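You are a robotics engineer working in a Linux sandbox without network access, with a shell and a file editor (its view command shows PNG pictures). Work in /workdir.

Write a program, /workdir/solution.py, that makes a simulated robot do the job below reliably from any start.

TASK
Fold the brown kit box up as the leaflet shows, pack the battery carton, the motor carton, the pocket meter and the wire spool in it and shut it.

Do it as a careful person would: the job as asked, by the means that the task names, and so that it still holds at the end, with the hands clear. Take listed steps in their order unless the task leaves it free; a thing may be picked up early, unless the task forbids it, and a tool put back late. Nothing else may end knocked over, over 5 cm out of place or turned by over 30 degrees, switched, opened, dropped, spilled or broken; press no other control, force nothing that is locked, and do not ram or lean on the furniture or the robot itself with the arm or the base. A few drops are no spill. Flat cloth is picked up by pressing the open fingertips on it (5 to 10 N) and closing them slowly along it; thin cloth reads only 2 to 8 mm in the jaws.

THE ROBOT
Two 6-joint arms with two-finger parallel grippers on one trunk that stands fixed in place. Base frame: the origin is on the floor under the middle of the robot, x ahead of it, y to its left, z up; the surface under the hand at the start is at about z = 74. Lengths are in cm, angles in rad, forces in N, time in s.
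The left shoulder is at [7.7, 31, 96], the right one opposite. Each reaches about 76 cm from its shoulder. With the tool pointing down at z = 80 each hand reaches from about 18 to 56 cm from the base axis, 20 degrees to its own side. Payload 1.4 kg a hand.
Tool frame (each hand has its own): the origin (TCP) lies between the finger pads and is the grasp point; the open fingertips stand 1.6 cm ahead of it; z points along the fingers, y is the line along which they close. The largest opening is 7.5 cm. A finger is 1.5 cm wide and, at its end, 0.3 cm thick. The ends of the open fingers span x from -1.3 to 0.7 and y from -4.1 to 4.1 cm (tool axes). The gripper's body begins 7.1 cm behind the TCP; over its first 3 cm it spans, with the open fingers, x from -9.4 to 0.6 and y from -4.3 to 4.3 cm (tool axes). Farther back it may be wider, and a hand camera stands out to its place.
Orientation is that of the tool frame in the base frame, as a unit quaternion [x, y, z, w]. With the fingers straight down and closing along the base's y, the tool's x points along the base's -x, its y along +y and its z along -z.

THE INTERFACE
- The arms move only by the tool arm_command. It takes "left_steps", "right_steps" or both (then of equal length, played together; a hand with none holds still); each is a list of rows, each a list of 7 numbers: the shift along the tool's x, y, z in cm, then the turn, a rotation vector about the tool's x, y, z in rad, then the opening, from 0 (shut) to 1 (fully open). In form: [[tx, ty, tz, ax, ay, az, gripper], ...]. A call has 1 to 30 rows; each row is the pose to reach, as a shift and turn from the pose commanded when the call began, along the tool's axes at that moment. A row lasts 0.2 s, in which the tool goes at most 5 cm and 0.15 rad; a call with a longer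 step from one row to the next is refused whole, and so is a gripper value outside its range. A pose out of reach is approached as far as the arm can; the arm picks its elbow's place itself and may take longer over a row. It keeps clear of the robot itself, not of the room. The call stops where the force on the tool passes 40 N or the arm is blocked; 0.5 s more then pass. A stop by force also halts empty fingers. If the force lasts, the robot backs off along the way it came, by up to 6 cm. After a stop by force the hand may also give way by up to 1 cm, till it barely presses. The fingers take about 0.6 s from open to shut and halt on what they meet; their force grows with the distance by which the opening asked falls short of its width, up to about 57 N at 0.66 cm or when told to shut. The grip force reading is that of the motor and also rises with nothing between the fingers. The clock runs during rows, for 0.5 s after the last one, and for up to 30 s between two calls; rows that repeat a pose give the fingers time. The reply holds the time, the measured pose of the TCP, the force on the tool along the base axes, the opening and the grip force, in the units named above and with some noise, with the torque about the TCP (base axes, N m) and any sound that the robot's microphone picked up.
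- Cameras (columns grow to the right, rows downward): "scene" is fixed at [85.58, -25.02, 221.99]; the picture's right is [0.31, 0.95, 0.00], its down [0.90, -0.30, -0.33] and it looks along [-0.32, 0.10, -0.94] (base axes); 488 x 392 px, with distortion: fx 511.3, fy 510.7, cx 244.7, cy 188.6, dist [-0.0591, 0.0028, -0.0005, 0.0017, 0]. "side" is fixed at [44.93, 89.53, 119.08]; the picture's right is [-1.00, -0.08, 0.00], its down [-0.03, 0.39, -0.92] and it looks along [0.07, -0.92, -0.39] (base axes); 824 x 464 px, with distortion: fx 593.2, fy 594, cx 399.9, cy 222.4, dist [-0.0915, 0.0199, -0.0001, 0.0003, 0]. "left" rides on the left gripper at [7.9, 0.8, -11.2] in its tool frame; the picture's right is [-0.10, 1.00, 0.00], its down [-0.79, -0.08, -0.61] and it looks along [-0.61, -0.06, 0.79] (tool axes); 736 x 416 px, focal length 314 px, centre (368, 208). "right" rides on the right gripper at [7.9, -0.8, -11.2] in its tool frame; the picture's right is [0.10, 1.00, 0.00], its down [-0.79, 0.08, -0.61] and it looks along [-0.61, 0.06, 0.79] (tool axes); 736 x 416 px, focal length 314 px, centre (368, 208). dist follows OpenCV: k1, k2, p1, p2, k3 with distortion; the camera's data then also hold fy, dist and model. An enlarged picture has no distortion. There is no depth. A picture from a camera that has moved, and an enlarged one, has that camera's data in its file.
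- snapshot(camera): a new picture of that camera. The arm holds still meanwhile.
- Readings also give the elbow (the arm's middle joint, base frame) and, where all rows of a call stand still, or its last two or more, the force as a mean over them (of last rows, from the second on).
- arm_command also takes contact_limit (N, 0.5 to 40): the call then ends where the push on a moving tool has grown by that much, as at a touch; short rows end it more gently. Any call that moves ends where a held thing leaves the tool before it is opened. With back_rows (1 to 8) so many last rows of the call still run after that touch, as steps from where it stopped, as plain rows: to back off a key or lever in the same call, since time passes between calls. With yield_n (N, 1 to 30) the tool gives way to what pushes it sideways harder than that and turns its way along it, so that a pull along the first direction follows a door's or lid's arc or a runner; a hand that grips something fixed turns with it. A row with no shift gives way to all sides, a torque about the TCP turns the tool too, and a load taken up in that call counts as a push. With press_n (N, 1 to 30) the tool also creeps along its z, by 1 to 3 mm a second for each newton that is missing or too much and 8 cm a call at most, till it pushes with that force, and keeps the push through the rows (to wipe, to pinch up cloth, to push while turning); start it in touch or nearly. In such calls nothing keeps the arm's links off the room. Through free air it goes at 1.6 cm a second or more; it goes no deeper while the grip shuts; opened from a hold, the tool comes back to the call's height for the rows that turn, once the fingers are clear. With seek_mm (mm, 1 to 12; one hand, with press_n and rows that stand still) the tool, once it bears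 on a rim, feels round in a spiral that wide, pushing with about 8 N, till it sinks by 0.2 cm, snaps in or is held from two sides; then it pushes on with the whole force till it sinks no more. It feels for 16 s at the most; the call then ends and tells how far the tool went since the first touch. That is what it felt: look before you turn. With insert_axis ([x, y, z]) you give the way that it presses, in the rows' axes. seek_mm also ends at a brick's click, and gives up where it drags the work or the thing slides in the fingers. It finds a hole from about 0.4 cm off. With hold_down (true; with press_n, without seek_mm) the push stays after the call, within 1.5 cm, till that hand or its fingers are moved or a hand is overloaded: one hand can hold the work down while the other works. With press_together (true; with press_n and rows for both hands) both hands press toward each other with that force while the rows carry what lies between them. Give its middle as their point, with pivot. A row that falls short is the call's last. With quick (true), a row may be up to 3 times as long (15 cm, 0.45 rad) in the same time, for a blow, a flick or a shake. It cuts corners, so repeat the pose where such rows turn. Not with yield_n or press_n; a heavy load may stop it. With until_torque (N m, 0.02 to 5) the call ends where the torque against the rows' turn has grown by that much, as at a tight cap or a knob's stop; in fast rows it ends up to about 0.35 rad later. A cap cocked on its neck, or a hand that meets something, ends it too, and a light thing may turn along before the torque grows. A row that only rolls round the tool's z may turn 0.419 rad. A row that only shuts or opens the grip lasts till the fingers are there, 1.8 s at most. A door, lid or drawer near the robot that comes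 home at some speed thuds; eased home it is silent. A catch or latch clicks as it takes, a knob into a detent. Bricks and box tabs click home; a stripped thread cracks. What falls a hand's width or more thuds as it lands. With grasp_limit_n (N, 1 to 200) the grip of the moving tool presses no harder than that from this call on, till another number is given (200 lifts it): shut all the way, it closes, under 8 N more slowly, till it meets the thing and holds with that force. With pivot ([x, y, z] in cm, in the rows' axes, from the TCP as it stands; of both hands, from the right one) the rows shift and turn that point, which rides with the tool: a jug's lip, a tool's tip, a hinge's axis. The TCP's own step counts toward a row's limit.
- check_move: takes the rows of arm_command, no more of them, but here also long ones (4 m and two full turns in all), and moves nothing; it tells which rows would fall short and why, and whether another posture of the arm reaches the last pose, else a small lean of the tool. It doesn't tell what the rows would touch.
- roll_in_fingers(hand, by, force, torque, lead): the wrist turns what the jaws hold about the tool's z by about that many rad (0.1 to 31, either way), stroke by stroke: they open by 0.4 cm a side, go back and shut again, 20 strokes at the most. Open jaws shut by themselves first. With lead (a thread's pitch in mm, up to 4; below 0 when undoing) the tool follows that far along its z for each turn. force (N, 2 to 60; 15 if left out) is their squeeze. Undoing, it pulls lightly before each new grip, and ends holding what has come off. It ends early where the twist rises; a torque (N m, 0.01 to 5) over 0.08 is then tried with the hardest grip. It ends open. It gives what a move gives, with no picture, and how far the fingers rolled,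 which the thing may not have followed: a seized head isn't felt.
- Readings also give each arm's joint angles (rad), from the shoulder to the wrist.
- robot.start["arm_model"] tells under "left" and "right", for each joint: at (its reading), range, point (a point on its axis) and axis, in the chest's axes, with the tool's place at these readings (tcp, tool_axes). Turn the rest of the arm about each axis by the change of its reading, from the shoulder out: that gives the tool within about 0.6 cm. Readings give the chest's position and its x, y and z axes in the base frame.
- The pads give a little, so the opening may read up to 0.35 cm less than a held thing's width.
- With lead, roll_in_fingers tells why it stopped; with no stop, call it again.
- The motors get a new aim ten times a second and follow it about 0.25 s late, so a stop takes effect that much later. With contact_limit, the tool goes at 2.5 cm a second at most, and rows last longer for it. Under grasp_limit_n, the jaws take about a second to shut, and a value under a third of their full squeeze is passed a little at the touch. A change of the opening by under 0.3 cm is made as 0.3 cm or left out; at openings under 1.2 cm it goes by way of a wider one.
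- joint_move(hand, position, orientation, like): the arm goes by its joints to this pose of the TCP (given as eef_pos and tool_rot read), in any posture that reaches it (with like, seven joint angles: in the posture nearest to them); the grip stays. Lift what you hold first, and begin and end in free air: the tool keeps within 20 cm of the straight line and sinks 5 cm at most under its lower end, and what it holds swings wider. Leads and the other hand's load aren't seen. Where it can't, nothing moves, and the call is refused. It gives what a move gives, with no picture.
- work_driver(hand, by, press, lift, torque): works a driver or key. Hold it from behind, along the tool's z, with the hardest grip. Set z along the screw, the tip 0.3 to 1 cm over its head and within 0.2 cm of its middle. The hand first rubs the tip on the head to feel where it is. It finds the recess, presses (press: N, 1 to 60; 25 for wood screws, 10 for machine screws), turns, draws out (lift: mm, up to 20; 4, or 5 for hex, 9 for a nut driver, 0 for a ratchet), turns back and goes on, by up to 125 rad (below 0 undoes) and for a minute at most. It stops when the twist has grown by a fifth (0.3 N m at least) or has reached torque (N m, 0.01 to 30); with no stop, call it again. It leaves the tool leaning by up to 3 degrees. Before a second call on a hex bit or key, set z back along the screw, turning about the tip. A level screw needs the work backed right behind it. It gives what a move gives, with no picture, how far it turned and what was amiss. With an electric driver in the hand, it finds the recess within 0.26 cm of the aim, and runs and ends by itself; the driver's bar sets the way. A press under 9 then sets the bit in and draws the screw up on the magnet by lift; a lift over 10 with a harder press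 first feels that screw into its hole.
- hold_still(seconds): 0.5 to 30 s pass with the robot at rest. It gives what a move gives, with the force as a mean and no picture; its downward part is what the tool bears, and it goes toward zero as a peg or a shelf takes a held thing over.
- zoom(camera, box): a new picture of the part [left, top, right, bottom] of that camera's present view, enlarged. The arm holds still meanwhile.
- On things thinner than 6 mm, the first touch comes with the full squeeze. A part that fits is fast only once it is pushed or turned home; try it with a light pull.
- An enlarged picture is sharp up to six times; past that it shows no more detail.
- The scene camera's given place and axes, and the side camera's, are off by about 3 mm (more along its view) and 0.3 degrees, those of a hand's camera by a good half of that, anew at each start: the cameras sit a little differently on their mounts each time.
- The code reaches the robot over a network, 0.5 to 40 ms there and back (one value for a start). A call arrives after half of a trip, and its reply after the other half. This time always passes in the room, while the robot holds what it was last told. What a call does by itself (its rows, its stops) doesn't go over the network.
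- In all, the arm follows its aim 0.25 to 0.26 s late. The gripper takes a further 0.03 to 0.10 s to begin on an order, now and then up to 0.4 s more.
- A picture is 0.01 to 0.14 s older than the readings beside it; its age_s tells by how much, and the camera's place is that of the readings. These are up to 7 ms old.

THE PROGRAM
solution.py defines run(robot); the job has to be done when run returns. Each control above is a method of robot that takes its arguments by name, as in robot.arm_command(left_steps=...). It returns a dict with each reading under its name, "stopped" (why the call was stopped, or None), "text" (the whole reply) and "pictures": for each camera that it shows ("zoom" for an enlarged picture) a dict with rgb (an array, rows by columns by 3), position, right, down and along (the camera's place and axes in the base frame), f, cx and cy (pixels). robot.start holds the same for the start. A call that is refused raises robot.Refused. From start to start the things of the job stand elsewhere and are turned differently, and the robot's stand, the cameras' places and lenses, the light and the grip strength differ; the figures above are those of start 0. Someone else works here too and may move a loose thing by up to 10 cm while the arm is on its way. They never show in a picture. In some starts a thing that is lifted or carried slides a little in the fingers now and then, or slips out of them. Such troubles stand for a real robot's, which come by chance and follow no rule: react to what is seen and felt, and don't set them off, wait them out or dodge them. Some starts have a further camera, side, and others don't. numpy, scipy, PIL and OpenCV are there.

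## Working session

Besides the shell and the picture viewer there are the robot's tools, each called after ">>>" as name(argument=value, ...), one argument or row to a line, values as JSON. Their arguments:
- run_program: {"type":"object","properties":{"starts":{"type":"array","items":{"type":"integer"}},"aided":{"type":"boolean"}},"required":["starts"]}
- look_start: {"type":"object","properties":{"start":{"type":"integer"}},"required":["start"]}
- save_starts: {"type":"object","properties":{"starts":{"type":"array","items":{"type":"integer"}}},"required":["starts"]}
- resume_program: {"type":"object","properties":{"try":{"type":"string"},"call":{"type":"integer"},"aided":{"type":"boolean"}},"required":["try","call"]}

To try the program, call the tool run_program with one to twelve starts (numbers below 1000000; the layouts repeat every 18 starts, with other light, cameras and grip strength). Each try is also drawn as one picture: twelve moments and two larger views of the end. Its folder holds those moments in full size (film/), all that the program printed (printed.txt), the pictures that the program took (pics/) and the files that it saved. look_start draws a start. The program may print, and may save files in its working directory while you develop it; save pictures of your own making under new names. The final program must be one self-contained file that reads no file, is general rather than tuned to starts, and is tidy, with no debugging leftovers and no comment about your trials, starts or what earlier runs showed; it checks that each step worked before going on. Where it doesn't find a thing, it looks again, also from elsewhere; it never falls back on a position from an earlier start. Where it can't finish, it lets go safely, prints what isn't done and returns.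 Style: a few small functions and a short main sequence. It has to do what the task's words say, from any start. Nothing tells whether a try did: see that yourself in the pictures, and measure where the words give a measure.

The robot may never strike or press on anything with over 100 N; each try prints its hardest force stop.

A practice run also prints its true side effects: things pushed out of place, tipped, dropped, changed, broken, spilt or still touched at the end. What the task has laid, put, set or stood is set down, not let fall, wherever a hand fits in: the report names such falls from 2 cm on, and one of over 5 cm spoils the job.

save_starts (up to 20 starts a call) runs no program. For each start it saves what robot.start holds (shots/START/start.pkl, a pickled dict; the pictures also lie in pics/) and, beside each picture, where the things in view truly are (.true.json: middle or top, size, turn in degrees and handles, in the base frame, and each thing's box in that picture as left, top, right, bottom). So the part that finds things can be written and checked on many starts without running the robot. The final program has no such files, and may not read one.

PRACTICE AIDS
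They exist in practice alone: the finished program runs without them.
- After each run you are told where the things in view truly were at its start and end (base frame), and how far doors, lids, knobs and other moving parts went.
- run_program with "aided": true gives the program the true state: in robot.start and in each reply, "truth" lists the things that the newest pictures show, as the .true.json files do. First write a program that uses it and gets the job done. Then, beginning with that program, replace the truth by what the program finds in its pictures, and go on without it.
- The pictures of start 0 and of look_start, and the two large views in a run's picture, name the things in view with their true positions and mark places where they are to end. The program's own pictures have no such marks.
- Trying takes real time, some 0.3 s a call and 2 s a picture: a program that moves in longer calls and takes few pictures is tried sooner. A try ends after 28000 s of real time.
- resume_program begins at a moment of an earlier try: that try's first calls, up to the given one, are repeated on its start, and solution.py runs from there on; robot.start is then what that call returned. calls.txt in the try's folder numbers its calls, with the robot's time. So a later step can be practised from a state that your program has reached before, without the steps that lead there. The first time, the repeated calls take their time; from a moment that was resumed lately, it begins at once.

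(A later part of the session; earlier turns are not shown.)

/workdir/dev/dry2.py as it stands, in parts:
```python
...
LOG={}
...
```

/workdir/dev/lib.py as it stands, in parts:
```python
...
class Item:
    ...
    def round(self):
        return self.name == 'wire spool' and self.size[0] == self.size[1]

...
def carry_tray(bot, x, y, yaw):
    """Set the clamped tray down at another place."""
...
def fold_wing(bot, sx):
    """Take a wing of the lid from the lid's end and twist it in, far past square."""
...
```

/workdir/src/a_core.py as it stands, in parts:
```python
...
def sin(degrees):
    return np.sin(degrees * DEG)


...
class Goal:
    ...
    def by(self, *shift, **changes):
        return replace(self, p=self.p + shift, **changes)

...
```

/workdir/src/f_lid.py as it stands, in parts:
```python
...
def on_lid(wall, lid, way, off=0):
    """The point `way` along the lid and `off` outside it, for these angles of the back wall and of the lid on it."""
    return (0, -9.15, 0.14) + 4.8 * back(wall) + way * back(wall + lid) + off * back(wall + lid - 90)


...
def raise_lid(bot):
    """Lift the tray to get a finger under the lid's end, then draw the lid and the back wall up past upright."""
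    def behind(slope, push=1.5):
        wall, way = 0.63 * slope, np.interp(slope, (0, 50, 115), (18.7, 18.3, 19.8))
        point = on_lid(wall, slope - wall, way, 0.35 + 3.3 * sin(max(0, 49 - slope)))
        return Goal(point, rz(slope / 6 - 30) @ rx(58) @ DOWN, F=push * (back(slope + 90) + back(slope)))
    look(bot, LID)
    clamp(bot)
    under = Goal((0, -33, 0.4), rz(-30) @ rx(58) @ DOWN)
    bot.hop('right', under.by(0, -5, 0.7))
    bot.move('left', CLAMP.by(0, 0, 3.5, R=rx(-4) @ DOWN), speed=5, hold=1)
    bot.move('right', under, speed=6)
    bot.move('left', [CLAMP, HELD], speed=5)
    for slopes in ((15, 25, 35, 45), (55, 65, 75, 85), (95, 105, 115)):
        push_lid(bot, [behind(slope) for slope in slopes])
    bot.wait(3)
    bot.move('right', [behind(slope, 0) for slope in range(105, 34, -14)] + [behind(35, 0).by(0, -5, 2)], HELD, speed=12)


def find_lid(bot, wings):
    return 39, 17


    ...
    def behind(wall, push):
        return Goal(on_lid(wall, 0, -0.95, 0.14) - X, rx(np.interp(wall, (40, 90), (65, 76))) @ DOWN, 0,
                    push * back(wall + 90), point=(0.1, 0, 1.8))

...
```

```bash
cd /workdir && cat src/d_items.py dev/h.py; cat B V
```

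```text
# ---------------------------------------------------------------- finding the things to pack

SIZES = {'battery carton': (5.9, 5.2, 1.6), 'motor carton': (5.5, 3.2, 2.2),
         'pocket meter': (6.2, 3.4, 2.0), 'wire spool': (4.2, 4.2, 2.1)}
HUES = {'battery carton': 277, 'motor carton': 222, 'pocket meter': 0, 'wire spool': 130}
CARD_HUE = 32
RING = np.array([(cos(a), sin(a)) for a in range(0, 360, 10)])
CELL = 0.125
ROBOT_FRONT = 18.0


@dataclass
class Item:
    name: str
    size: tuple
    frame: Frame

    def round(self):
        return self.name == 'wire spool' and self.size[0] == self.size[1]

    def corners(self):
        base = RING if self.round() else [(1, 1), (-1, 1), (-1, -1), (1, -1)]
        return self.frame.world([(x / 2, y / 2, z) for x, y in base for z in (0, 1)] * np.array(self.size))

    def distance(self, points):
        """From the item's footprint, seen from above."""
        return length((abs(self.frame.local(points)[..., :2]) - np.array(self.size[:2]) / 2).clip(0))


def top_view(picture, centre, radius):
    """The table seen from above: its points, colours relative to the bare table, and their slopes."""
    grid = table_grid(centre, radius, CELL, 1)
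    view = sample(smoothed(picture), project(picture, grid)) + 15
    seen = ~np.isnan(view[..., 0])
    if seen.mean() < 0.05:
        raise Trouble('the place is out of the picture')
    light = view[seen & (view.sum(-1) >= np.median(view[seen].sum(-1)))]
    grey = light[light[:, 2] / light[:, 0] >= np.median(light[:, 2] / light[:, 0])]
    view /= np.median(grey, 0)
    slopes = np.nan_to_num(np.gradient(np.log(view), axis=(1, 0)))
    return grid, cv2.cvtColor(np.nan_to_num(view), cv2.COLOR_RGB2HSV), slopes


def has_hue(hsv, hue):
    return (abs((hsv[..., 0] - hue + 180) % 360 - 180) < 24) & (hsv[..., 1] > 0.09) & (hsv[..., 2] > 0.15)


def silhouette(item, eye, z):
    """Points round the item as seen from `eye` against the level z, and the outward bearing at each."""
    rays = item.corners() - eye
    hull = cv2.convexHull((eye + rays * (z - eye[2]) / rays[:, 2:])[:, :2].astype(np.float32))[:, 0]
    sides = np.roll(hull, -1, 0) - hull
    ends = np.cumsum(length(sides))
    way = np.linspace(0, ends[-1], 60, endpoint=False)
    k = np.searchsorted(ends, way)
    return hull[k] + sides[k] * (1 - (ends[k] - way) / length(sides[k]))[:, None], bearing(-sides[k, 0], sides[k, 1])


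def match_items(grid, hsv, slopes, coloured, eye):
    """(score, item) of each kind of item near the middle of a patch: an edge all round it, and bare table beyond."""
    middle = len(grid) // 2
    busy = np.maximum(coloured, np.tanh(np.hypot(*slopes).max(-1) / 0.08))
    scores = []
    for c, s in RING:
        edge = (abs(c * slopes[0] + s * slopes[1]) - abs(c * slopes[1] - s * slopes[0])).max(-1)
        scores.append(np.tanh(edge.clip(0) / 0.04) - np.roll(busy, (-round(4.5 * s), -round(4.5 * c)), (0, 1)))
    windows = np.lib.stride_tricks.sliding_window_view(np.array(scores), (33, 33), (1, 2))
    for name, (a, b, c) in SIZES.items():
        best = -np.inf, None
        for size, unusual in (((a, b, c), 0), ((a, c, b), 0.15)):
            for yaw in range(0, 180, 4):
                points, out = silhouette(Item(name, size, Frame(*grid[middle, middle, :2], yaw)), eye, grid[0, 0, 2])
                i, j = (((points - grid[0, 0, :2]) / CELL).round().astype(int) - 16).clip(0, windows.shape[1] - 1).T
                total = windows[(out / 10).round().astype(int) % 36, j, i].mean(0) - unusual
                if total.max() > best[0]:
                    j, i = np.array(np.unravel_index(total.argmax(), total.shape)) + middle - 16
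                    best = total.max(), Item(name, size, Frame(*grid[j, i, :2], yaw))
        score, item = best
        inside = hsv[item.distance(grid) == 0]
        shares = {other: min(has_hue(inside, hue).mean(), 0.25) for other, hue in HUES.items()}
        if hsv[item.distance(grid) < 0.6, 2].all() and has_hue(inside, CARD_HUE).mean() < 0.6:
            yield score + shares.pop(name) - max(shares.values()), item


def spot_items(picture, centre, radius):
    """The items in a picture, by name: told by their shape and, unless glare hides it, by their colour."""
    half, matches, found = 64, [], {}
    grid, hsv, slopes = top_view(picture, centre, radius + half * CELL)
    masks = np.array([has_hue(hsv, hue) for hue in HUES.values()] + [hsv[..., 2] > 1.2], np.float32)
    peaks = {(round(radius / CELL),) * 2}
    for mask in masks if radius else ():
        heat = cv2.GaussianBlur(mask, (0, 0), 1.4 / CELL)[half:-half, half:-half]
        tops = np.argwhere((heat > 0.1) & (heat == cv2.dilate(heat, np.ones((31, 31)))))
        peaks.update(sorted(map(tuple, tops), key=lambda top: -heat[top])[:3])
    for j, i in peaks:
        patch = np.s_[..., j:j + 2 * half + 1, i:i + 2 * half + 1]
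        matches += match_items(grid[patch[1:]], hsv[patch[1:]], slopes[(*patch, slice(None))], masks[:-1][patch].max(0),
                               picture['position'])
    for score, item in sorted(matches, key=lambda match: -match[0]):
        if score > 0.45 and item.name not in found and all(o.distance(item.frame.origin) > 0.5 for o in found.values()):
            found[item.name] = item
    return found


def find_items(bot, names):
    """Look for the items from above, then more widely, then with the left hand's camera."""
    bot.park()
    missing, middle = set(names), TABLE.world((46, 18, 0))
    for spot, radius in ((None, 28), (None, 45), ((32, 12), 20), ((52, 0), 20), ((55, 28), 20), ((30, 38), 20)):
        centre = middle if spot is None else TABLE.world((*spot, 0))
        picture = bot.scene_picture(centre, radius) if spot is None else look_down(bot, 'left', centre, 32)
        found = spot_items(picture, centre, radius)
        bot.items.update({name: found[name] for name in found if spot is None or name in missing})
        missing -= set(found)
        if not missing:
            return
    raise Trouble(f'the {" and the ".join(sorted(missing))} could not be found')


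def bare_table(bot):
    """A function that gives, for points of the table, how far it is bare all round them (the items apart)."""
    centre = TABLE.world((42, 0, 0))
    grid, hsv, slopes = top_view(bot.scene_picture(centre, 44), centre, 50)
    steep = np.hypot(*cv2.GaussianBlur(np.concatenate(slopes), (0, 0), 2).reshape(slopes.shape)).max(-1)
    taken = (steep > 0.015) | (hsv[..., 1] > 0.2) | (hsv[..., 2] < 0.45)
    for item in bot.items.values():
        taken &= item.distance(grid) > 2
    room = cv2.distanceTransform((~taken).astype(np.uint8), cv2.DIST_L2, 5) * CELL
    return lambda points: np.nan_to_num(sample(room, (np.atleast_2d(points)[:, :2] - grid[0, 0, :2]) / CELL))


# ---------------------------------------------------------------- moving the things to pack

def item_grip(place, tilt, gap, height=0):
    """The jaws round an item that lies at `place`, closing along that frame's y."""
    return Goal((place.x, place.y, 1.15 + height), place.R @ ry(tilt) @ DOWN, gap, point=(0, 0, 1))


def fits(bot, item, grip, height):
    """Can the left hand come down to this grip from that height, clear of the table and the other items?"""
    hull = np.r_[HULL[:2] * (1, (grip.gap + 1) / 8, 1), HULL[2:]]
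    hull = TABLE.world(grip.p + (hull - grip.point) @ grip.R.T)
    low, room = hull[:, 2] < TABLE_Z + 3.3, np.where(np.arange(len(hull)) < 2, 0.7, 3.5)
    return (hull[2:, 2].min() > TABLE_Z + 0.9 and hull[:, 0].min() > ROBOT_FRONT
            and all((other.distance(hull) > room)[low].all() for other in bot.items.values() if other.name != item.name)
            and bot.reaches('left', grip, grip.by(0, 0, height), elbow=0.75))


def plan_move(bot, item, places, steepest, height):
    """The most upright grip that suits both the item and one of the places: (from, to, tilt, width)."""
    sides = [(turn, item.size[0]) for turn in range(0, 360, 20)] if item.round() else [
        (0, item.size[1]), (180, item.size[1]), (90, item.size[0]), (270, item.size[0])]
    sides.sort(key=lambda side: (side[1], -cos(item.frame.yaw + side[0] + 20)))
    for tilt in (0, -10, 10, -20, 20, -28, -35, -41, -46, -50):
        for turn, width in sides if abs(tilt) <= steepest else ():
            start = item.frame.shifted(0, 0, turn)
            if fits(bot, item, item_grip(start, tilt, min(OPEN, width + 2.4)), 5):
                for end in places:
                    if fits(bot, item, item_grip(end, tilt, width + 1.2), height):
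                        return start, end, tilt, width
    return None


def move_item(bot, name, places, steepest=50, height=3):
    """Pick an item up, looking at it again from close by, and set it down at one of the places."""
    bot.frame = TABLE
    for _ in range(4):
        item = bot.items[name]
        plan = plan_move(bot, item, places, steepest, height)
        if plan is None:
            raise Trouble(f'there is no way to move the {name}')
        start, end, tilt, width = plan
        wide = item_grip(start, tilt, min(OPEN, width + 2.4))
        bot.hop('left', wide.but(p=wide.p - 4 * wide.R[:, 2] + 2.5 * Z, gap=OPEN), 7.5)
        seen = spot_items(bot.hand_picture('left'), item.frame.origin, 0).get(name)
        if seen is None:
            find_items(bot, [name])
            continue
        bot.items[name] = seen
        if length(seen.frame.origin - item.frame.origin) < 1.5:
            break
    else:
        raise Trouble(f'the {name} does not lie still')
    start, end, tilt, width = plan_move(bot, seen, places, steepest, height) or plan
    grasp(bot, name, item_grip(start, tilt, min(OPEN, width + 2.4)), width)
    carry(bot, name, item_grip(end, tilt, 0), width, height)
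    bot.items[name] = Item(name, seen.size, end.shifted(0, 0, seen.frame.yaw - start.yaw))


def grasp(bot, name, wide, width):
    bot.hop('left', wide.by(0, 0, 2.8), 3.9)
    bot.settle('left')
    bot.move('left', wide, speed=5)
    if bot.where('left')[2] > wide.p[2] + 0.8:
        raise Trouble(f'a finger came down on the {name}')
    if abs(bot.move('left', wide.but(gap=0), hold=6, grip=22) - width + 0.15) > 0.55:
        raise Trouble(f'the {name} is not in the jaws')
    bot.move('left', wide.by(0, 0, 3, gap=0), speed=6)


def carry(bot, name, end, width, height):
    """Carry the held item low over the table, at `height` only over the box's wall, and set it down."""
    def check():
        if bot.gap('left') < width - 1:
            raise Trouble(f'the {name} slipped out of the jaws')
    check()
    here = bot.goal('left')
    if height > 3:
        way = np.linspace(here.p, end.p + 3 * Z, 40)
        outside = way[abs(bot.box.local(TABLE.world(way))[:, :2]).max(1) > 15]
        edge = end.but(p=outside[-1]) if len(outside) else here
        bot.move('left', [edge, edge.by(0, 0, height - 3)], speed=12)
        check()
    bot.move('left', end.by(0, 0, height), speed=12)
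    check()
    bot.move('left', [end.by(0, 0, 0.6), end.by(0, 0, 0.3 * (height > 3), F=-2 * Z)], speed=6)
    check()
    bot.move('left', bot.goal('left').but(gap=width + 1.2, F=-Z), hold=2)
    bot.move('left', end.by(0, 0, max(height, 4), gap=width + 1.2), speed=8)


# ================================================================ dev harness
import pickle, sys, time, traceback
np.set_printoptions(precision=2, suppress=True, linewidth=200)
LOG = None
def say(*a): print(*a, file=LOG, flush=True)
class Rec:
    def __init__(s, robot, start, n, W=(0, (0, 0, 0))):
        s.r, s.start, s.n, s.Refused, s.T, s.seen, s.now, s.W = robot, start, n, robot.Refused, {}, {}, {}, W
        s.note(robot.start)
    def note(s, r):
        if r.get('truth'):
            s.now = {t['name'].replace('brown kit box ', '').replace('brown kit ', ''): t for t in map(s.mine, r['truth'])}; s.T.update(s.now)
        s.time = r.get('time_s', 0)
    def mine(s, t):
        t = dict(t)
        for k in ('centre', 'pivot'):
            if k in t: t[k] = rz(s.W[0]) @ t[k] + s.W[1]
        if 'yaw' in t: t['yaw'] += s.W[0]
        return t
    def align(s, box):
        t = s.T['box']; v = np.array(t['centre']) - s.T['lid flap']['pivot']; a = box.yaw - bearing(-v[0], v[1])
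        s.W = a, (box.origin - rz(a) @ t['centre']) * (1, 1, 0); s.T = {n: s.mine(t) for n, t in s.T.items()}; s.seen = {}; say('world offset', box.origin - t['centre'], '%.2f' % a)
    def __getattr__(s, name):
        def f(**k):
            s.n += 1; r = getattr(s.r, name)(**k); s.note(r)
            ex = [l[:150] for l in r['text'].split('\n') if l and not l.startswith(('left_', 'right_', 'time_s', 'chest', 'left joints', 'right joints', 'stops so far'))] if name == 'arm_command' else []
            if ex or r.get('stopped'): say('#%d !!' % s.n, ex, r.get('stopped'))
            return r
        return f
def caller():
    f = [x for x in traceback.extract_stack() if x.name not in ('play', 'move', 'swing', 'hop', 'rise', 'caller', 'report', '_play', '_wait', 'wait', 'halted', 'settle', '_scene', '_hand', 'keep', 'park')]
    return '%s.%s:%d' % (f[-2].name[:9], f[-1].name[:12], f[-1].lineno)
def true_box(bot):
    t = bot.robot.T['box']; return Frame(*t['centre'][:2], t['yaw'] % 360 - 180)
def report(bot, hands, tag=''):
    R = bot.robot; T = R.now; o = '#%d %s %s' % (R.n, caller(), tag)
    N = {n: t['now'] for n, t in T.items() if 'now' in t and abs(t['now'] - R.seen.get(n, 0)) > 1.9}; R.seen.update(N)
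    o += ' '.join('%s=%.0f' % (''.join(w[0] for w in n.split()).upper() + ('g' if 'wing' in n else ''), v) for n, v in sorted(N.items()))
    if 'box' in T:
        t = T['box']; d = bot.box.local(np.array(t['centre'])) - (0, 0, .1); dy = true_box(bot).yaw - bot.box.yaw
        if 'lid' in T and T['lid']['pivot'][2] > 74.3:
            v = true_box(bot).local(np.array(T['lid']['pivot'])); o += ' b~%.0f' % bearing(v[2] - d[2] - .14, -v[1] - 9.15)
        if abs(d).max() > .17 or abs(dy) > 1.2 or t['tilt']: o += ' B%.1f,%.1f,%.1f y%.0f t%s' % (*d, dy, t['tilt'])
    for n, t in T.items():
        if n.split()[-1] in ('carton', 'meter', 'spool'):
            c = np.r_[t['centre'], t['tilt'] / 10]
            if n in R.seen and length(c - R.seen[n]) > .25: o += ' %s@%.1f,%.1f,%.1f y%.0f t%s' % (n[:4], *bot.frame.local(c[:3]), t['yaw'], t['tilt']); R.seen[n] = c
            R.seen.setdefault(n, c)
    for h in hands:
        w = bot.where(h); o += ' |%s g%.2f %.1f,%.1f,%.1f e%.1f,%.1f,%.1f F%.0f,%.0f,%.0f' % (h[0], bot.gap(h), *w, *(w - bot.goal(h).p), *np.array(bot.reading[h + '_contact_force']) @ bot.frame.R)
    say(o.replace('-0.0', '0').replace('0.0,', '0,').replace('-0,', '0,') if 0 else o.replace('-0.0', '0.0'))
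_P, _W, _S, _H = Bot.play, Bot.wait, Bot.scene_picture, Bot.hand_picture
def _play(bot, paths, grip=None):
    try: return _P(bot, paths, grip)
    finally: report(bot, paths)
def _wait(bot, s): _W(bot, s); report(bot, [], 'wait ')
PICS = []
def keep(bot, pic, kind):
    PICS.append(dict(kind=kind, n=bot.robot.n, tag=caller(), stage=bot.robot.stage, box=(bot.box.x, bot.box.y, bot.box.yaw), truth=dict(bot.robot.T), fresh=list(bot.robot.now),
                     cam={k: v for k, v in pic.items() if k != 'rgb'}, png=cv2.imencode('.png', pic['rgb'])[1]))
    return pic
def _scene(bot, *a): return keep(bot, _S(bot, *a), 'scene')
def _hand(bot, h): return keep(bot, _H(bot, h), h)
Bot.play, Bot.wait, Bot.scene_picture, Bot.hand_picture = _play, _wait, _scene, _hand
def freeze(v):
    if isinstance(v, dict): return {k: freeze(x) for k, x in v.items()}
    if type(v).__name__ in ('Arm', 'Frame', 'Goal', 'Item'): return ('!', type(v).__name__, freeze(vars(v)))
    return v
def thaw(v):
    if isinstance(v, dict): return {k: thaw(x) for k, x in v.items()}
    if isinstance(v, tuple) and len(v) == 3 and isinstance(v[0], str) and v[0] == '!':
        o = object.__new__(globals()[v[1]]); vars(o).update(thaw(v[2])); return o
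    return v
def run(robot):
    global LOG
    LOG = open('log.txt', 'w'); saved, first = {}, 0; names = [s.__name__ for s in STEPS]
    if RESUME:
        import glob
        key = lambda r: np.array(r['right_eef_pos'] + r['left_eef_pos'])
        old = min((o for t in RESUME[0].split(',') for f in glob.glob('/workdir/runs/%s_*/stages.pkl' % t) for o in [pickle.load(open(f, 'rb'))] if RESUME[1] in o),
                  key=lambda o: length(key(o[RESUME[1]]['state']['reading']) - key(robot.start)) + abs(o[RESUME[1]]['state']['reading']['time_s'] - robot.start['time_s']))
        first = names.index(RESUME[1]); o = old[RESUME[1]]; saved = old
        R = Rec(robot, old['start'], o['n'], o['W']); R.T = {**o['T'], **R.T}; bot = Bot(R); vars(bot).update(thaw(o['state']))
    else:
        R = Rec(robot, robot.start, 0); bot = Bot(R); saved['start'] = {k: v for k, v in robot.start.items() if k != 'pictures'}
        saved['start']['pictures'] = {k: dict(v) for k, v in robot.start['pictures'].items()}
    try:
        for step in STEPS[first:]:
            R.stage = step.__name__
            state = freeze({k: v for k, v in vars(bot).items() if k != 'robot'}); state['reading'] = {k: v for k, v in bot.reading.items() if k != 'pictures'}
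            saved[R.stage] = pickle.loads(pickle.dumps(dict(n=R.n, T=R.T, W=R.W, state=state)))
            say('== %s call %d t=%.0f' % (R.stage, R.n, R.time))
            if R.stage == STOP: break
            step(bot)
            if R.stage == 'calibrate' and R.T: R.align(bot.box); [say(h, a.errors.round(1).tolist()) for h, a in bot.arms.items()]
        else: say('== DONE call %d t=%.0f' % (R.n, R.time))
    except Exception as e:
        say('== FAIL', R.stage, repr(e), '' if isinstance(e, Trouble) else traceback.format_exc()[-700:], [(f.name, f.lineno) for f in traceback.extract_tb(e.__traceback__)][1:])
    finally:
        say('== END', ' '.join('%s=%.0f' % (''.join(w[0] for w in n.split()).upper() + ('g' if 'wing' in n else ''), t['now']) for n, t in sorted(R.T.items()) if 'now' in t))
        pickle.dump(saved, open('stages.pkl', 'wb')); pickle.dump(PICS, open('pics.pkl', 'wb'))
#!/bin/bash
# B final | B [STOP [TRIES STAGE]]  (X=extra file)
cd /workdir
python3 - "$@" <<'PY'
import sys,glob,os
a=sys.argv[1:]
s='\n\n\n'.join(open(f).read().strip('\n') for f in sorted(glob.glob('src/*.py')))+'\n'
open('dev/lib.py','w').write(s)
if a[:1]!=['final']:
    s+='\nSTOP=%r\nRESUME=%r\n'%(a[0] if a else None,tuple(a[1:3]) or None)+open('dev/h.py').read()
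    if os.environ.get('X'): s+=open('dev/'+os.environ['X']+'.py').read()
open('solution.py','w').write(s)
if len(a)>2:
    import pickle
    for t in a[1].split(','):
        for f in glob.glob('runs/%s_*/stages.pkl'%t): print(f.split('/')[1],pickle.load(open(f,'rb')).get(a[2],{}).get('n'))
PY
python3 -c "import runpy;runpy.run_path('/workdir/solution.py')"; python3 -m pyflakes solution.py 2>/dev/null | head
#!/bin/bash
# V RUN [grep pattern] [width] [tail]
for d in /workdir/runs/$1*; do echo "--- $(basename $d)"; grep -E "${2:-==|!!}" $d/log.txt | grep -v "^left\|^right\|^world" | sed -E "s/^(#[0-9]+) [a-z_<>]+\./\1 /; s/(!! ).*\] stopped in/\1/; s/; the commanded.*//; s/-0([, ])/0\1/g" | cut -c1-${3:-170} | tail -${4:-40}; done
```

>>> resume_program(
  try="089_start11",
  call=371,
  aided=true,
)

```text
start 11: the program ran to its end; ended at 710 s after 20 calls; force stops 0; side effects: kit box front is still touched; kit box inner is still touched; picture: runs/090_start11/film.png
truly, at the start (base frame, cm): brown kit box middle [33.2, -18.1, 74.1], turned 168.0 degrees; battery carton middle [31.3, 26.1, 74.8], turned -29.0 degrees; brown kit box inside top [33.1, -18.3, 74.3], turned 168.0 degrees; motor carton middle [49.2, 16.4, 75.1], turned 85.0 degrees; pocket meter middle [23.2, 21.0, 75.0], turned -104.0 degrees; wire spool middle [42.1, 26.5, 75.0], turned -67.0 degrees; brown kit box right front ear middle [24.9, -4.2, 74.1], turned to -0.0 degrees (shut 90.0, open 0.0); brown kit box front wall middle [35.7, -6.8, 74.1], turned to -0.0 degrees (shut 90.0, open 0.0); brown kit box wall top middle [36.3, -4.1, 74.1], turned to -0.0 degrees (shut 90.0, open 0.0); brown kit box inner wall middle [36.9, -1.5, 74.1], turned to 0.0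 degrees (shut 90.0, open 0.0); brown kit box right side middle [22.4, -15.7, 74.1], turned to 0.0 degrees (shut 90.0, open 0.0); brown kit box left front ear middle [46.5, -9.0, 74.1], turned to -0.0 degrees (shut 90.0, open 0.0); brown kit box right back ear middle [19.9, -27.0, 74.1], turned to 0.0 degrees (shut 90.0, open 0.0); brown kit box left side middle [44.0, -20.5, 74.1], turned to 0.0 degrees (shut 90.0, open 0.0); brown kit box back wall middle [30.7, -29.4, 74.1], turned to -0.0 degrees (shut 90.0, open 0.0); brown kit box left back ear middle [41.5, -31.7, 74.1], turned to 0.0 degrees (shut 90.0, open 0.0)
truly, at the end (base frame, cm): brown kit box middle [40.1, 2.1, 74.1], turned 151.0 degrees; battery carton middle [34.1, 31.2, 74.8], turned -1.0 degrees; brown kit box inside top [40.0, 1.9, 74.3], turned 151.0 degrees; motor carton middle [54.9, 30.9, 75.1], turned 180.0 degrees; pocket meter middle [48.2, 30.9, 75.0], turned 180.0 degrees; wire spool middle [41.1, 30.8, 75.0], turned -44.0 degrees; brown kit box inner wall middle [44.2, 9.5, 76.6], turned to 89.4 degrees (shut 90.0, open 0.0); brown kit box front wall middle [44.5, 10.1, 76.6], turned to 90.4 degrees (shut 90.0, open 0.0); brown kit box wall top middle [44.3, 9.8, 78.9], turned to 91.4 degrees (shut 90.0, open 0.0); brown kit box left front ear middle [49.4, 7.0, 76.6], turned to 89.9 degrees (shut 90.0, open 0.0); brown kit box right front ear middle [39.4, 12.6, 76.5], turned to 89.9 degrees (shut 90.0, open 0.0); brown kit box left lid wing middle [39.3, -20.2, 82.8], turned to 0.1 degrees (shut 90.0, open 0.0); brown kit box left side middle [47.7, -2.1, 76.6], turned to 89.4 degrees (shut 90.0, open 0.0); brown kit box right side middle [32.5, 6.3, 76.6], turned to 90.2 degrees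 (shut 90.0, open 0.0); brown kit box lid flap middle [26.7, -22.2, 89.4], turned to 1.4 degrees (shut 90.0, open 0.0); brown kit box lid middle [30.6, -15.1, 82.5], turned to 4.5 degrees (shut 90.0, open 0.0)
truly, parts that move: brown kit box right front ear turns from 90 (shut) to 0 (open) degrees: -0 at the start, -59.4 to 148.2 on the way, 89.9 at the end; brown kit box front wall turns from 90 (shut) to 0 (open) degrees: -0 at the start, -0 to 90.6 on the way, 90.4 at the end; brown kit box wall top turns from 90 (shut) to 0 (open) degrees: -0 at the start, -0.1 to 97.6 on the way, 91.4 at the end; brown kit box inner wall turns from 90 (shut) to 0 (open) degrees: 0 at the start, -0.1 to 108.3 on the way, 89.4 at the end; brown kit box right side turns from 90 (shut) to 0 (open) degrees: 0 at the start, 0 to 155.1 on the way, 90.2 at the end; brown kit box left front ear turns from 90 (shut) to 0 (open) degrees: -0 at the start, -0 to 149.9 on the way, 89.9 at the end; brown kit box right back ear turns from 90 (shut) to 0 (open) degrees: 0 at the start, -59.3 to 159.2 on the way, 90.3 at the end; brown kit box left side turns from 90 (shut) to 0 (open) degrees: 0 at the start, 0 to 121.2 on the way, 89.4 at the end
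```

```bash
cd /workdir && ./V 090 . 230 60
```

```text
--- 090_start11
== raise_lid call 371 t=664
#372 look:925 FW=89 IW=89 LBE=90 LFE=90 LS=89 RBE=90 RFE=90 RS=90 WT=90 |l g0.00 36.0,-0.3,8.7 e0.1,0.0,-0.3 F4,-5,-1
#373 look:925  |l g0.00 25.1,51.1,20.1 e0.1,0.1,0.1 F1,1,1
#375 clamp:1200  |l g3.48 -0.1,8.9,6.6 e-0.1,0.1,0.1 F-2,1,0
#376 clamp:1200  |l g3.48 0.0,8.8,1.0 e0.0,0.0,0.1 F-1,3,2
#377 clamp:1201  |l g0.84 0.0,8.8,0.9 e0.0,0.0,0.0 F1,-2,1
#378 raise_lid:1233  |r g0.00 0.1,-37.8,8.0 e0.1,0.2,0.0 F-1,1,2
#379 raise_lid:1233  |r g0.00 0.1,-37.9,1.3 e0.1,0.1,0.2 F-2,5,3
#380 raise_lid:1234  b~3 B-0.1,0.1,3.4 y0 t2 |l g0.84 0.0,9.1,3.8 e0.0,0.3,-0.6 F1,-1,0
#381 raise_lid:1235  b~3 B-0.1,0.1,3.4 y0 t2 |r g0.00 -0.1,-33.2,0.3 e-0.1,-0.2,-0.1 F1,-6,-3
#382 raise_lid:1236 L=2 b~3 B0.0,0.4,0.0 y0 t0 |l g0.84 -0.1,9.6,0.7 e-0.1,0.8,-0.2 F-2,3,9
#383 push_lid:1221 L=15 LF=3 b~28 B0.1,0.5,0.0 y0 t0 |r g0.00 0.0,-26.8,15.3 e0.0,-0.1,0.3 F3,-6,-1 |l g0.84 -0.2,9.7,0.7 e-0.2,0.9,-0.2 F1,-1,12
#384 push_lid:1221 L=13 b~67 B0.0,0.5,0.0 y0 t0 |r g0.00 0.1,-13.6,23.6 e0.1,0.4,0.6 F-2,1,-1 |l g0.87 -0.2,9.5,0.7 e-0.2,0.7,-0.2 F2,-1,13
#385 push_lid:1221 L=18 b~91 B0.0,0.5,0.0 y0 t0 |r g0.00 0.0,-2.4,23.6 e0.0,0.2,0.8 F0,-1,0 |l g0.87 -0.2,9.5,0.7 e-0.2,0.7,-0.2 F-1,1,13
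#386 raise_lid:1239 wait  b~91 B0.0,0.5,0.0 y0 t0
#387 raise_lid:1240 L=5 b~38 B0.0,0.5,0.0 y0 t0 |r g0.00 0.1,-34.2,13.8 e0.1,0.2,0.2 F-1,5,1 |l g0.87 -0.2,9.6,0.7 e-0.2,0.8,-0.2 F-3,3,8
== fold_wings call 387 t=701
#388 carry_tray:1212  b~37 B-0.1,0.2,0.1 y0 t0 |l g0.84 -0.2,9.0,1.0 e-0.2,0.2,-0.3 F3,-3,-2
#389 carry_tray:1214 BW=36 |l g0.84 0.1,9.1,0.6 e0.1,0.3,-0.3 F-1,-2,8
#390 fold_wing:1263  b~36 |r g6.99 10.8,-20.5,14.4 e0.1,-0.1,0.1 F0,-1,3
#391 fold_wing:1264  b~35 |r g0.00 10.7,-20.6,14.3 e0.0,-0.1,0.0 F0,0,1
== FAIL fold_wings Trouble('a wing is not in the jaws')  [('fold_wings', 1277), ('fold_wing', 1265)]
== END BW=36 FW=90 IW=89 LBE=90 LFE=90 LLWg=0 LS=89 L=4 LF=1 RBE=90 RFE=90 RLWg=0 RS=90 WT=91
```

View /workdir/runs/090_start11/film.png

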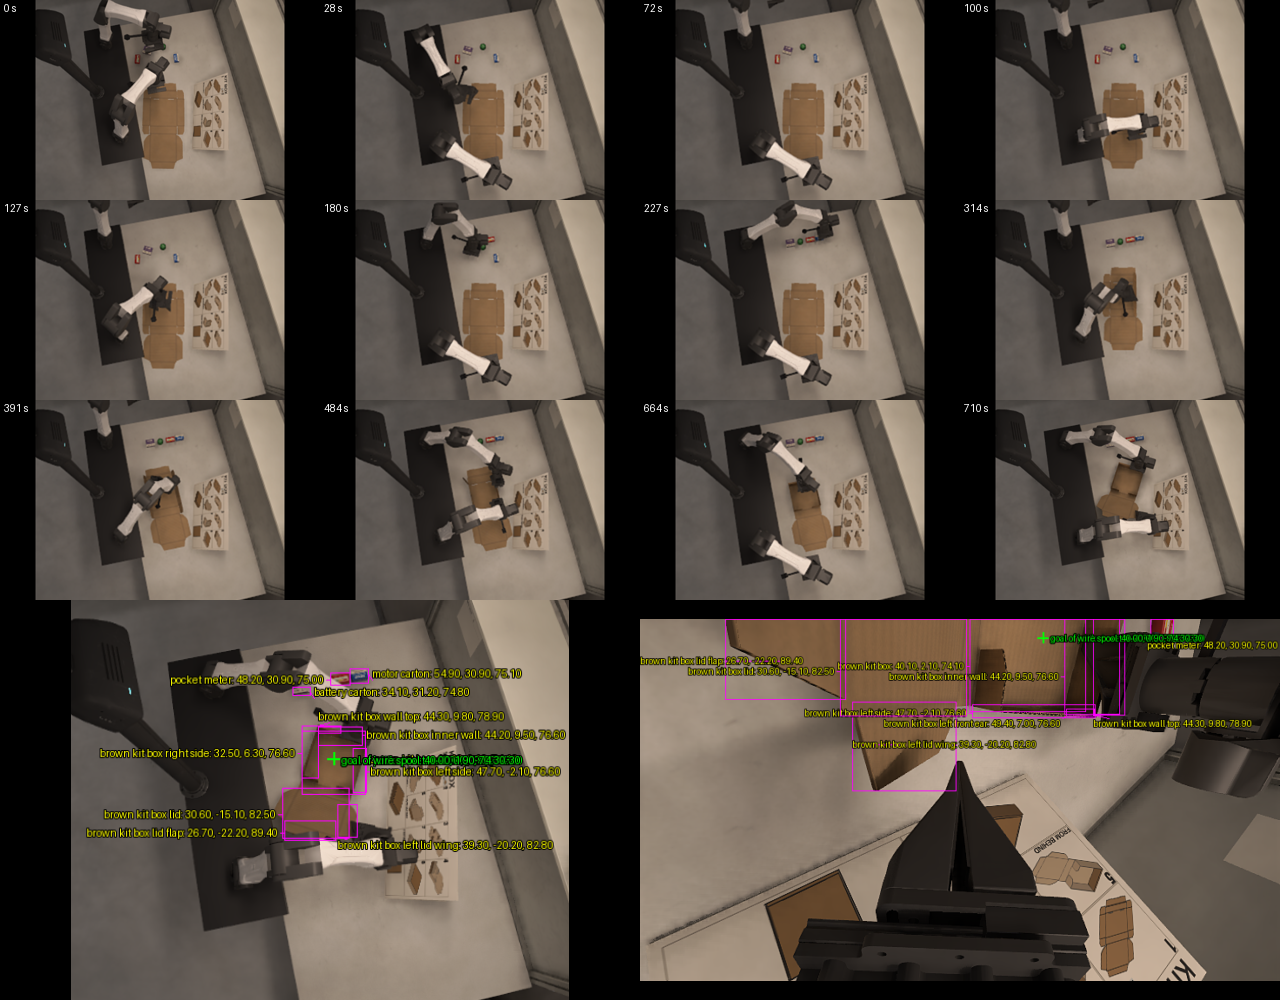

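```bash
cd /workdir && cat dev/dry2.py
```

```text
"""kinematic dry run of the fold steps: dry2.py FIRST LAST [x0 ...]"""
import sys,pickle,json,time,traceback,glob;sys.path.insert(0,'/workdir/dev')
import lib,dry
from lib import *
class R: Refused=ValueError
GAP={'roll_front_over':.86,'clamp':.86,'carry_tray':.86,'pinch_side':4.5}
def gap(s,h):
    for f in traceback.extract_stack()[::-1]:
        if f.name in GAP: return GAP[f.name]
    return .25
LOG={}
class A:
    def __init__(s,a,h): s.fk=a.actual;s.h=h
def play(s,paths,grip=None):
    f=[x for x in traceback.extract_stack() if x.filename.endswith('lib.py') and x.name not in('move','swing','hop','rise','park','look','settle')][-1];L=LOG.setdefault(f.name,[99,9,'',99,''])
    for stage in zip(*paths.values()):
        for h,(q,g) in zip(paths,stage):
            a=s.arms[h];a.q,a.goal,a.sent=q,g,q;c=a.command(q,g);m=np.minimum(np.minimum(q,c)-a.limits[:,0],a.limits[:,1]-np.maximum(q,c));m[2]=min(m[2],c[2]-.3)
            if m.min()<L[1]: L[1:3]=m.min(),'%s J%d:%d'%(h[0],m.argmin()+1,f.lineno)
        G=dry.gaps(*[dry.spheres(A(a,h),a.q,a.goal.gap/7.5) for h,a in s.arms.items()])
        if G[0]<L[0]: L[0]=G[0];L[4]=f.lineno
        L[3]=min(L[3],G[1],G[2])
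Bot.play=play;Bot.gap=gap;Bot.wait=lambda s,t:None;Bot.joints=lambda s,h:s.arms[h].q
def fb(bot,edges): bot.frame=bot.box;return bot.box
lib.find_box=fb;lib.bring_within_reach=lambda b:fb(b,0)
if hasattr(lib,'find_lid'): lib.find_lid=lambda bot,*a,**k:(fb(bot,0),(39,17))[1]
names=[s.__name__ for s in STEPS]
for x in map(float,sys.argv[3:] or (35,39)):
    r=R();r.start=pickle.load(open('/workdir/shots/17/start.pkl','rb'));bot=Bot(r);bot.heard='click click';bot.box=bot.workplace=Frame(x,-8,0);LOG.clear()
    for h,a in bot.arms.items(): a.goal=Goal(TABLE.world(PARK[h]),DOWN,OPEN);a.q=a.posture(a.goal)
    for st in STEPS[names.index(sys.argv[1]):names.index(sys.argv[2])+1]:
        if st.__name__=='pack': continue
        try: st(bot)
        except Trouble as e:
            print(x,st.__name__,e,[(f.name,f.lineno) for f in traceback.extract_tb(e.__traceback__)][1:-1])
            for h,a in bot.arms.items(): a.goal=Goal(TABLE.world(PARK[h]),DOWN,OPEN);a.q=a.posture(a.goal)
    print(x,'; '.join('%s %s%s%s'%(k,'arm%.1f:%s '%(v[0],v[4]) if v[0]<2 else '','lim%.2f %s '%(v[1],v[2]) if v[1]<.15 else '','plate%.1f'%v[3] if v[3]<2.5 else '') for k,v in LOG.items() if v[0]<2 or v[1]<.15 or v[3]<2.5))
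```

```bash
cd /workdir && sed -i 's/    return 39, 17/    return 36, 5/' src/f_lid.py && sed -i '/find_lid/d' dev/dry2.py && ./B final && python3 dev/dry2.py raise_lid shut 39; ./V 078 . 200 70 | cut -c1-200
```

```text
39.0 fold_wings the right hand cannot reach [ 24.9 -22.1  90.4] [('fold_wings', 1279), ('fold_wing', 1263), ('move', 264)]
39.0 raise_lid lim0.12 r J4:1240 
--- 078_start17
#170 left b~40 L=17 LF=-1 B-0.3,0.4,-0.0 y-5 t0 |l 0.1,9.3,1.02 e0.1,0.5,0.1 F3,-1,10
#172 carried BW=39 B-0.0,-0.4,-0.0 y-29 t0 |l 0.4,8.7,1.01 e0.4,-0.1,0.1 F2,-2,10
#172 (39, 17)
#174 grip gap0.20 f53.6 r-1.5,-1.0,-0.0 err 0.5  b~40  B-0.0,-0.4,-0.0 y-29 t0 |r 10.4,-20.5,14.66 e-0.3,-0.0,0.3 F1,0,-0
#176 t90 gap0.20 f53.9 r-1.7,-1.2,1.2 err 0.6  b~38 LLWg=91 L=21 B-0.0,-0.4,-0.0 y-29 t0 |r 8.2,-18.4,15.91 e-0.0,-0.0,0.2 F5,3,2
#176  b~38  B-0.0,-0.4,-0.0 y-29 t0 |l 0.3,8.7,0.97 e0.3,-0.1,0.1 F2,-2,9
#177 t152 gap0.20 f53.6 r-1.9,-1.1,0.3 err 0.6  b~37 LLWg=152 LF=-14 B-0.2,-0.3,-0.0 y-29 t0 |r 5.9,-19.5,15.20 e-0.2,-0.1,0.2 F4,1,3
#177  b~37  B-0.2,-0.3,-0.0 y-29 t0 |l 0.3,8.8,0.97 e0.3,-0.0,0.1 F2,-1,11
#181 out gap2.51 f0.1 r-2.4,-1.0,-0.1 err 0.6  b~38 LLWg=87 L=16 LF=-1 B-0.2,-0.3,-0.0 y-29 t0 |r 7.6,-20.2,20.74 e-0.5,-0.1,-0.2 F-2,1,-3
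#183 carried b~38 IW=93 B-0.0,-0.3,-0.0 y-13 t0 |l 0.4,8.7,1.02 e0.4,-0.1,0.1 F7,-3,10
#183 (np.float64(35.241292674963695), 16.2)
#185 grip gap0.20 f54.4 r-1.7,-0.8,0.5 err 0.4  b~36 RLWg=19 B-0.0,-0.3,0.1 y-13 t0 |r -10.9,-20.6,14.10 e-0.3,0.2,0.1 F2,1,0
#187 t90 gap0.20 f54.3 r-1.2,-0.4,-0.7 err 0.8  b~35 RLWg=89 B-0.2,-0.2,-0.0 y-13 t0 |r -8.5,-19.2,15.19 e-0.2,0.3,0.2 F-2,-1,0
#187  b~35  B-0.2,-0.2,-0.0 y-13 t0 |l 0.4,8.7,1.01 e0.4,-0.1,0.1 F2,-2,10
#188 t152 gap0.20 f54.1 r-1.1,-0.4,-0.5 err 0.4  b~35 BW=34 L=18 LF=-6 RLWg=151 B-0.2,-0.2,-0.0 y-14 t0 |r -6.4,-20.3,14.31 e-0.3,0.3,0.1 F-5,-1,-2
#188  b~35  B-0.2,-0.2,-0.0 y-14 t0 |l 0.4,8.8,1.01 e0.4,-0.0,0.1 F3,-2,11
#192 out gap2.51 f0.0 r-2.4,0.1,-0.2 err 0.5  b~36 LF=-1 RLWg=86 B-0.2,-0.2,-0.0 y-13 t0 |r -8.6,-21.6,20.06 e-0.5,0.1,-0.0 F-3,0,-3
#194 grip gap0.20 f53.9 r-2.1,-0.5,-0.2 err 0.5  b~36 LF=2 B-0.2,-0.2,-0.0 y-13 t0 |r -0.3,-25.0,17.59 e-0.3,-0.0,0.4 F1,0,1
#195 t30 gap0.20 f53.9 r-2.0,-0.3,-0.2 err 0.8  b~29 LF=31 B-0.2,-0.2,-0.0 y-13 t0 |r -0.3,-26.1,16.32 e-0.3,-0.1,0.3 F-3,-1,1
#196 t75 gap0.20 f54.3 r-1.5,-0.3,-0.4 err 0.7  b~22 L=15 LF=75 B-0.2,-0.2,-0.0 y-14 t0 |r -0.4,-27.2,13.81 e-0.4,-0.0,0.2 F2,-1,2
#197 t100 gap0.20 f54.0 r-1.8,-0.0,-0.3 err 0.7  b~19 LF=100 B-0.2,-0.2,-0.0 y-14 t0 |r -0.4,-27.7,12.10 e-0.4,-0.0,0.2 F-1,-3,-0
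#201 out gap3.00 f0.1 r-2.1,-0.0,0.1 err 0.5  b~28 LF=56 B-0.2,-0.2,-0.0 y-14 t0 |r -2.0,-25.0,20.44 e-0.5,-0.1,-0.1 F0,-1,-2
```

```bash
cd /workdir && cat > dev/w1.py <<'EOF'
import sys;sys.argv=['x','raise_lid','raise_lid','39']
exec(open('/workdir/dev/dry2.py').read())
import copy
st=copy.deepcopy(bot.arms),bot.box
def trial(places):
    bot.arms=copy.deepcopy(st[0]);bot.frame=bot.box=st[1]
    for p,sx in places:
        LOG.clear()
        try: carry_tray(bot,*p);fold_wing(bot,sx)
        except Trouble as e: return str(e)
    return '; '.join('%s arm%.1f lim%.2f %s plate%.1f'%(k[:6],v[0],v[1],v[2],v[3]) for k,v in LOG.items())
for p in [(40,1,-28),(40,3,-28),(40,3,-22),(39,3,-32)]: print(p,trial([(p,1)]))
for x in (40,42):
  for y in (0,4):
    for yaw in (-12,-4,4):
        print(x,y,yaw,trial([((40,1,-28),1),((x,y,yaw),-1)]))
EOF
python3 dev/w1.py
```

```text
39.0 raise_lid lim0.12 r J4:1240 
(40, 1, -28) carry_ arm37.3 lim0.56 l J4:1214 plate10.9; fold_w arm22.9 lim0.20 r J4:1263 plate5.7
(40, 3, -28) carry_ arm37.3 lim0.57 l J4:1212 plate10.9; fold_w arm22.9 lim0.22 r J4:1263 plate5.7
(40, 3, -22) carry_ arm37.3 lim0.57 l J4:1212 plate10.9; fold_w arm22.9 lim0.19 r J4:1263 plate7.7
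(39, 3, -32) carry_ arm37.3 lim0.57 l J4:1212 plate10.9; fold_w arm22.9 lim0.20 r J3:1267 plate3.8
40 0 -12 the right hand cannot reach [ 23.9 -22.1  90.4]
40 0 -4 the right hand cannot reach [ 27.6 -23.8  92.3]
40 0 4 the right hand cannot reach [ 32.1 -24.9  92.7]
40 4 -12 carry_ arm26.0 lim0.56 l J4:1212 plate13.6; fold_w arm24.5 lim0.05 r J3:1263 plate-1.3
40 4 -4 the right hand cannot reach [ 27.2 -20.   91. ]
40 4 4 the right hand cannot reach [ 31.3 -21.2  92.5]
42 0 -12 the right hand cannot reach [ 25.9 -22.1  90.4]
42 0 -4 the right hand cannot reach [ 29.6 -23.8  92.3]
42 0 4 the right hand cannot reach [ 34.1 -24.9  92.7]
42 4 -12 carry_ arm26.0 lim0.56 l J4:1212 plate13.6; fold_w arm24.4 lim0.08 r J3:1263 plate-1.2
42 4 -4 the right hand cannot reach [ 29.2 -20.   91. ]
42 4 4 the right hand cannot reach [ 33.3 -21.2  92.5]
```

```bash
cd /workdir && cat > dev/w1.py <<'EOF'
import sys;sys.argv=['x','raise_lid','raise_lid','39']
exec(open('/workdir/dev/dry2.py').read())
import copy
st=copy.deepcopy(bot.arms),bot.box
def trial(places):
    bot.arms=copy.deepcopy(st[0]);bot.frame=bot.box=st[1]
    for p,sx in places:
        LOG.clear()
        try: carry_tray(bot,*p);fold_wing(bot,sx)
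        except Trouble as e: return str(e)+str(bot.arms['right'].q.round(2))
    return '; '.join('%s arm%.1f lim%.2f %s plate%.1f'%(k[:6],v[0],v[1],v[2],v[3]) for k,v in LOG.items() if k[0]=='f')
print(bot.arms['right'].limits.T)
for x in (43,46):
  for y in (3,8):
    for yaw in (-30,-22,-14):
        print(x,y,yaw,trial([((40,3,-28),1),((x,y,yaw),-1)]))
EOF
python3 dev/w1.py
```

```text
39.0 raise_lid lim0.12 r J4:1240 
[[-2.58309 -1.53589  0.03491 -1.53589  0.03491 -2.05949]
 [ 3.01942  2.05949  3.05433  1.53589  3.10669  2.05949]]
43 3 -30 fold_w arm22.1 lim0.14 r J3:1263 plate-1.3
43 3 -22 fold_w arm23.6 lim0.06 r J3:1263 plate-1.3
43 3 -14 fold_w arm24.3 lim0.08 r J3:1263 plate-1.2
43 8 -30 fold_w arm21.1 lim0.29 r J3:1263 plate-1.3
43 8 -22 fold_w arm23.0 lim0.16 r J3:1263 plate-1.3
43 8 -14 fold_w arm24.0 lim0.13 r J3:1263 plate-1.2
46 3 -30 fold_w arm21.2 lim0.16 r J3:1263 plate-1.3
46 3 -22 fold_w arm23.2 lim0.10 r J3:1263 plate-1.2
46 3 -14 fold_w arm24.2 lim0.05 r J6:1263 plate-0.3
46 8 -30 fold_w arm20.1 lim0.30 r J3:1263 plate-1.3
46 8 -22 fold_w arm22.3 lim0.20 r J3:1263 plate-1.2
46 8 -14 fold_w arm23.7 lim0.19 r J3:1263 plate-0.3
```

```bash
cd /workdir && python3 - <<'EOF'
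import re
p='src/f_lid.py';s=open(p).read()
s=s.replace("""        wall, way = 0.63 * slope, np.interp(slope, (0, 50, 115), (18.7, 18.3, 19.8))
        point = on_lid(wall, slope - wall, way, 0.35 + 3.3 * sin(max(0, 49 - slope)))""","""        wall = np.interp(slope, (0, 45, 110), (0, 28, 90))
        point = on_lid(wall, slope - wall, 18.6, 0.35 + 3.3 * sin(max(0, 49 - slope)))""")
s=s.replace("(95, 105, 115)):","(95, 105, 115), (125, 134)):")
s=s.replace("range(105, 34, -14)] + [behind(35, 0).by(0, -5, 2)]","range(120, 44, -15)] + [behind(45, 0).by(0, -4, 3)]")
s=s.replace("return 36, 5","return 37, 16")
open(p,'w').write(s)
EOF
./B final; python3 dev/dry2.py raise_lid shut 39; ./B none 089 raise_lid
```

```text
39.0 raise_lid lim0.08 r J4:1240 ; fold_wing lim0.12 r J6:1263 plate1.3
089_start10 None
089_start11 371
089_start3 None
```

>>> resume_program(
  try="089_start11",
  call=371,
  aided=true,
)

```text
start 11: the program ran to its end; ended at 938 s after 145 calls; force stops 0; side effects: none; picture: runs/091_start11/film.png
truly, at the start (base frame, cm): brown kit box middle [33.2, -18.1, 74.1], turned 168.0 degrees; battery carton middle [31.3, 26.1, 74.8], turned -29.0 degrees; brown kit box inside top [33.1, -18.3, 74.3], turned 168.0 degrees; motor carton middle [49.2, 16.4, 75.1], turned 85.0 degrees; pocket meter middle [23.2, 21.0, 75.0], turned -104.0 degrees; wire spool middle [42.1, 26.5, 75.0], turned -67.0 degrees; brown kit box right front ear middle [24.9, -4.2, 74.1], turned to -0.0 degrees (shut 90.0, open 0.0); brown kit box front wall middle [35.7, -6.8, 74.1], turned to -0.0 degrees (shut 90.0, open 0.0); brown kit box wall top middle [36.3, -4.1, 74.1], turned to -0.0 degrees (shut 90.0, open 0.0); brown kit box inner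 wall middle [36.9, -1.5, 74.1], turned to 0.0 degrees (shut 90.0, open 0.0); brown kit box right side middle [22.4, -15.7, 74.1], turned to 0.0 degrees (shut 90.0, open 0.0); brown kit box left front ear middle [46.5, -9.0, 74.1], turned to -0.0 degrees (shut 90.0, open 0.0); brown kit box right back ear middle [19.9, -27.0, 74.1], turned to 0.0 degrees (shut 90.0, open 0.0); brown kit box left side middle [44.0, -20.5, 74.1], turned to 0.0 degrees (shut 90.0, open 0.0); brown kit box back wall middle [30.7, -29.4, 74.1], turned to -0.0 degrees (shut 90.0, open 0.0); brown kit box left back ear middle [41.5, -31.7, 74.1], turned to 0.0 degrees (shut 90.0, open 0.0)
truly, at the end (base frame, cm): brown kit box middle [41.1, 1.0, 74.1], turned 167.0 degrees; battery carton middle [44.0, -2.8, 75.1], turned -14.0 degrees; brown kit box inside top [41.0, 0.8, 74.3], turned 167.0 degrees; motor carton middle [37.2, -1.3, 75.4], turned 167.0 degrees; pocket meter middle [45.8, 3.5, 75.3], turned 168.0 degrees; wire spool middle [38.7, 5.1, 75.3], turned -32.0 degrees; brown kit box wall top middle [43.0, 9.6, 79.0], turned to 88.1 degrees (shut 90.0, open 0.0); brown kit box back wall middle [39.0, -8.1, 76.6], turned to 87.7 degrees (shut 90.0, open 0.0); brown kit box right back ear middle [33.3, -6.3, 76.5], turned to 90.0 degrees (shut 90.0, open 0.0); brown kit box front wall middle [43.1, 9.9, 76.6], turned to 89.4 degrees (shut 90.0, open 0.0); brown kit box inner wall middle [42.9, 9.2, 76.6], turned to 91.0 degrees (shut 90.0, open 0.0); brown kit box lid flap middle [42.8, 8.8, 76.3], turned to 85.2 degrees (shut 90.0, open 0.0); brown kit box left back ear middle [44.9, -9.0, 76.6], turned to 89.4 degrees (shut 90.0, open 0.0); brown kit box right front ear middle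 [37.4, 10.9, 76.5], turned to 89.6 degrees (shut 90.0, open 0.0); brown kit box left front ear middle [48.6, 8.3, 76.6], turned to 89.6 degrees (shut 90.0, open 0.0); brown kit box lid middle [40.9, 0.3, 78.6], turned to 94.5 degrees (shut 90.0, open 0.0)
truly, parts that move: brown kit box right front ear turns from 90 (shut) to 0 (open) degrees: -0 at the start, -0 to 90 on the way, 89.6 at the end; brown kit box front wall turns from 90 (shut) to 0 (open) degrees: -0 at the start, -0 to 90.5 on the way, 89.4 at the end; brown kit box wall top turns from 90 (shut) to 0 (open) degrees: -0 at the start, -0 to 91.4 on the way, 88.1 at the end; brown kit box inner wall turns from 90 (shut) to 0 (open) degrees: 0 at the start, 0 to 92.1 on the way, 91 at the end; brown kit box right side turns from 90 (shut) to 0 (open) degrees: 0 at the start, 0 to 90.2 on the way, 90.1 at the end; brown kit box left front ear turns from 90 (shut) to 0 (open) degrees: -0 at the start, -0 to 90 on the way, 89.6 at the end; brown kit box right back ear turns from 90 (shut) to 0 (open) degrees: 0 at the start, 0 to 90.4 on the way, 90 at the end; brown kit box left side turns from 90 (shut) to 0 (open) degrees: 0 at the start, 0 to 89.4 on the way, 89.2 at the end
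```

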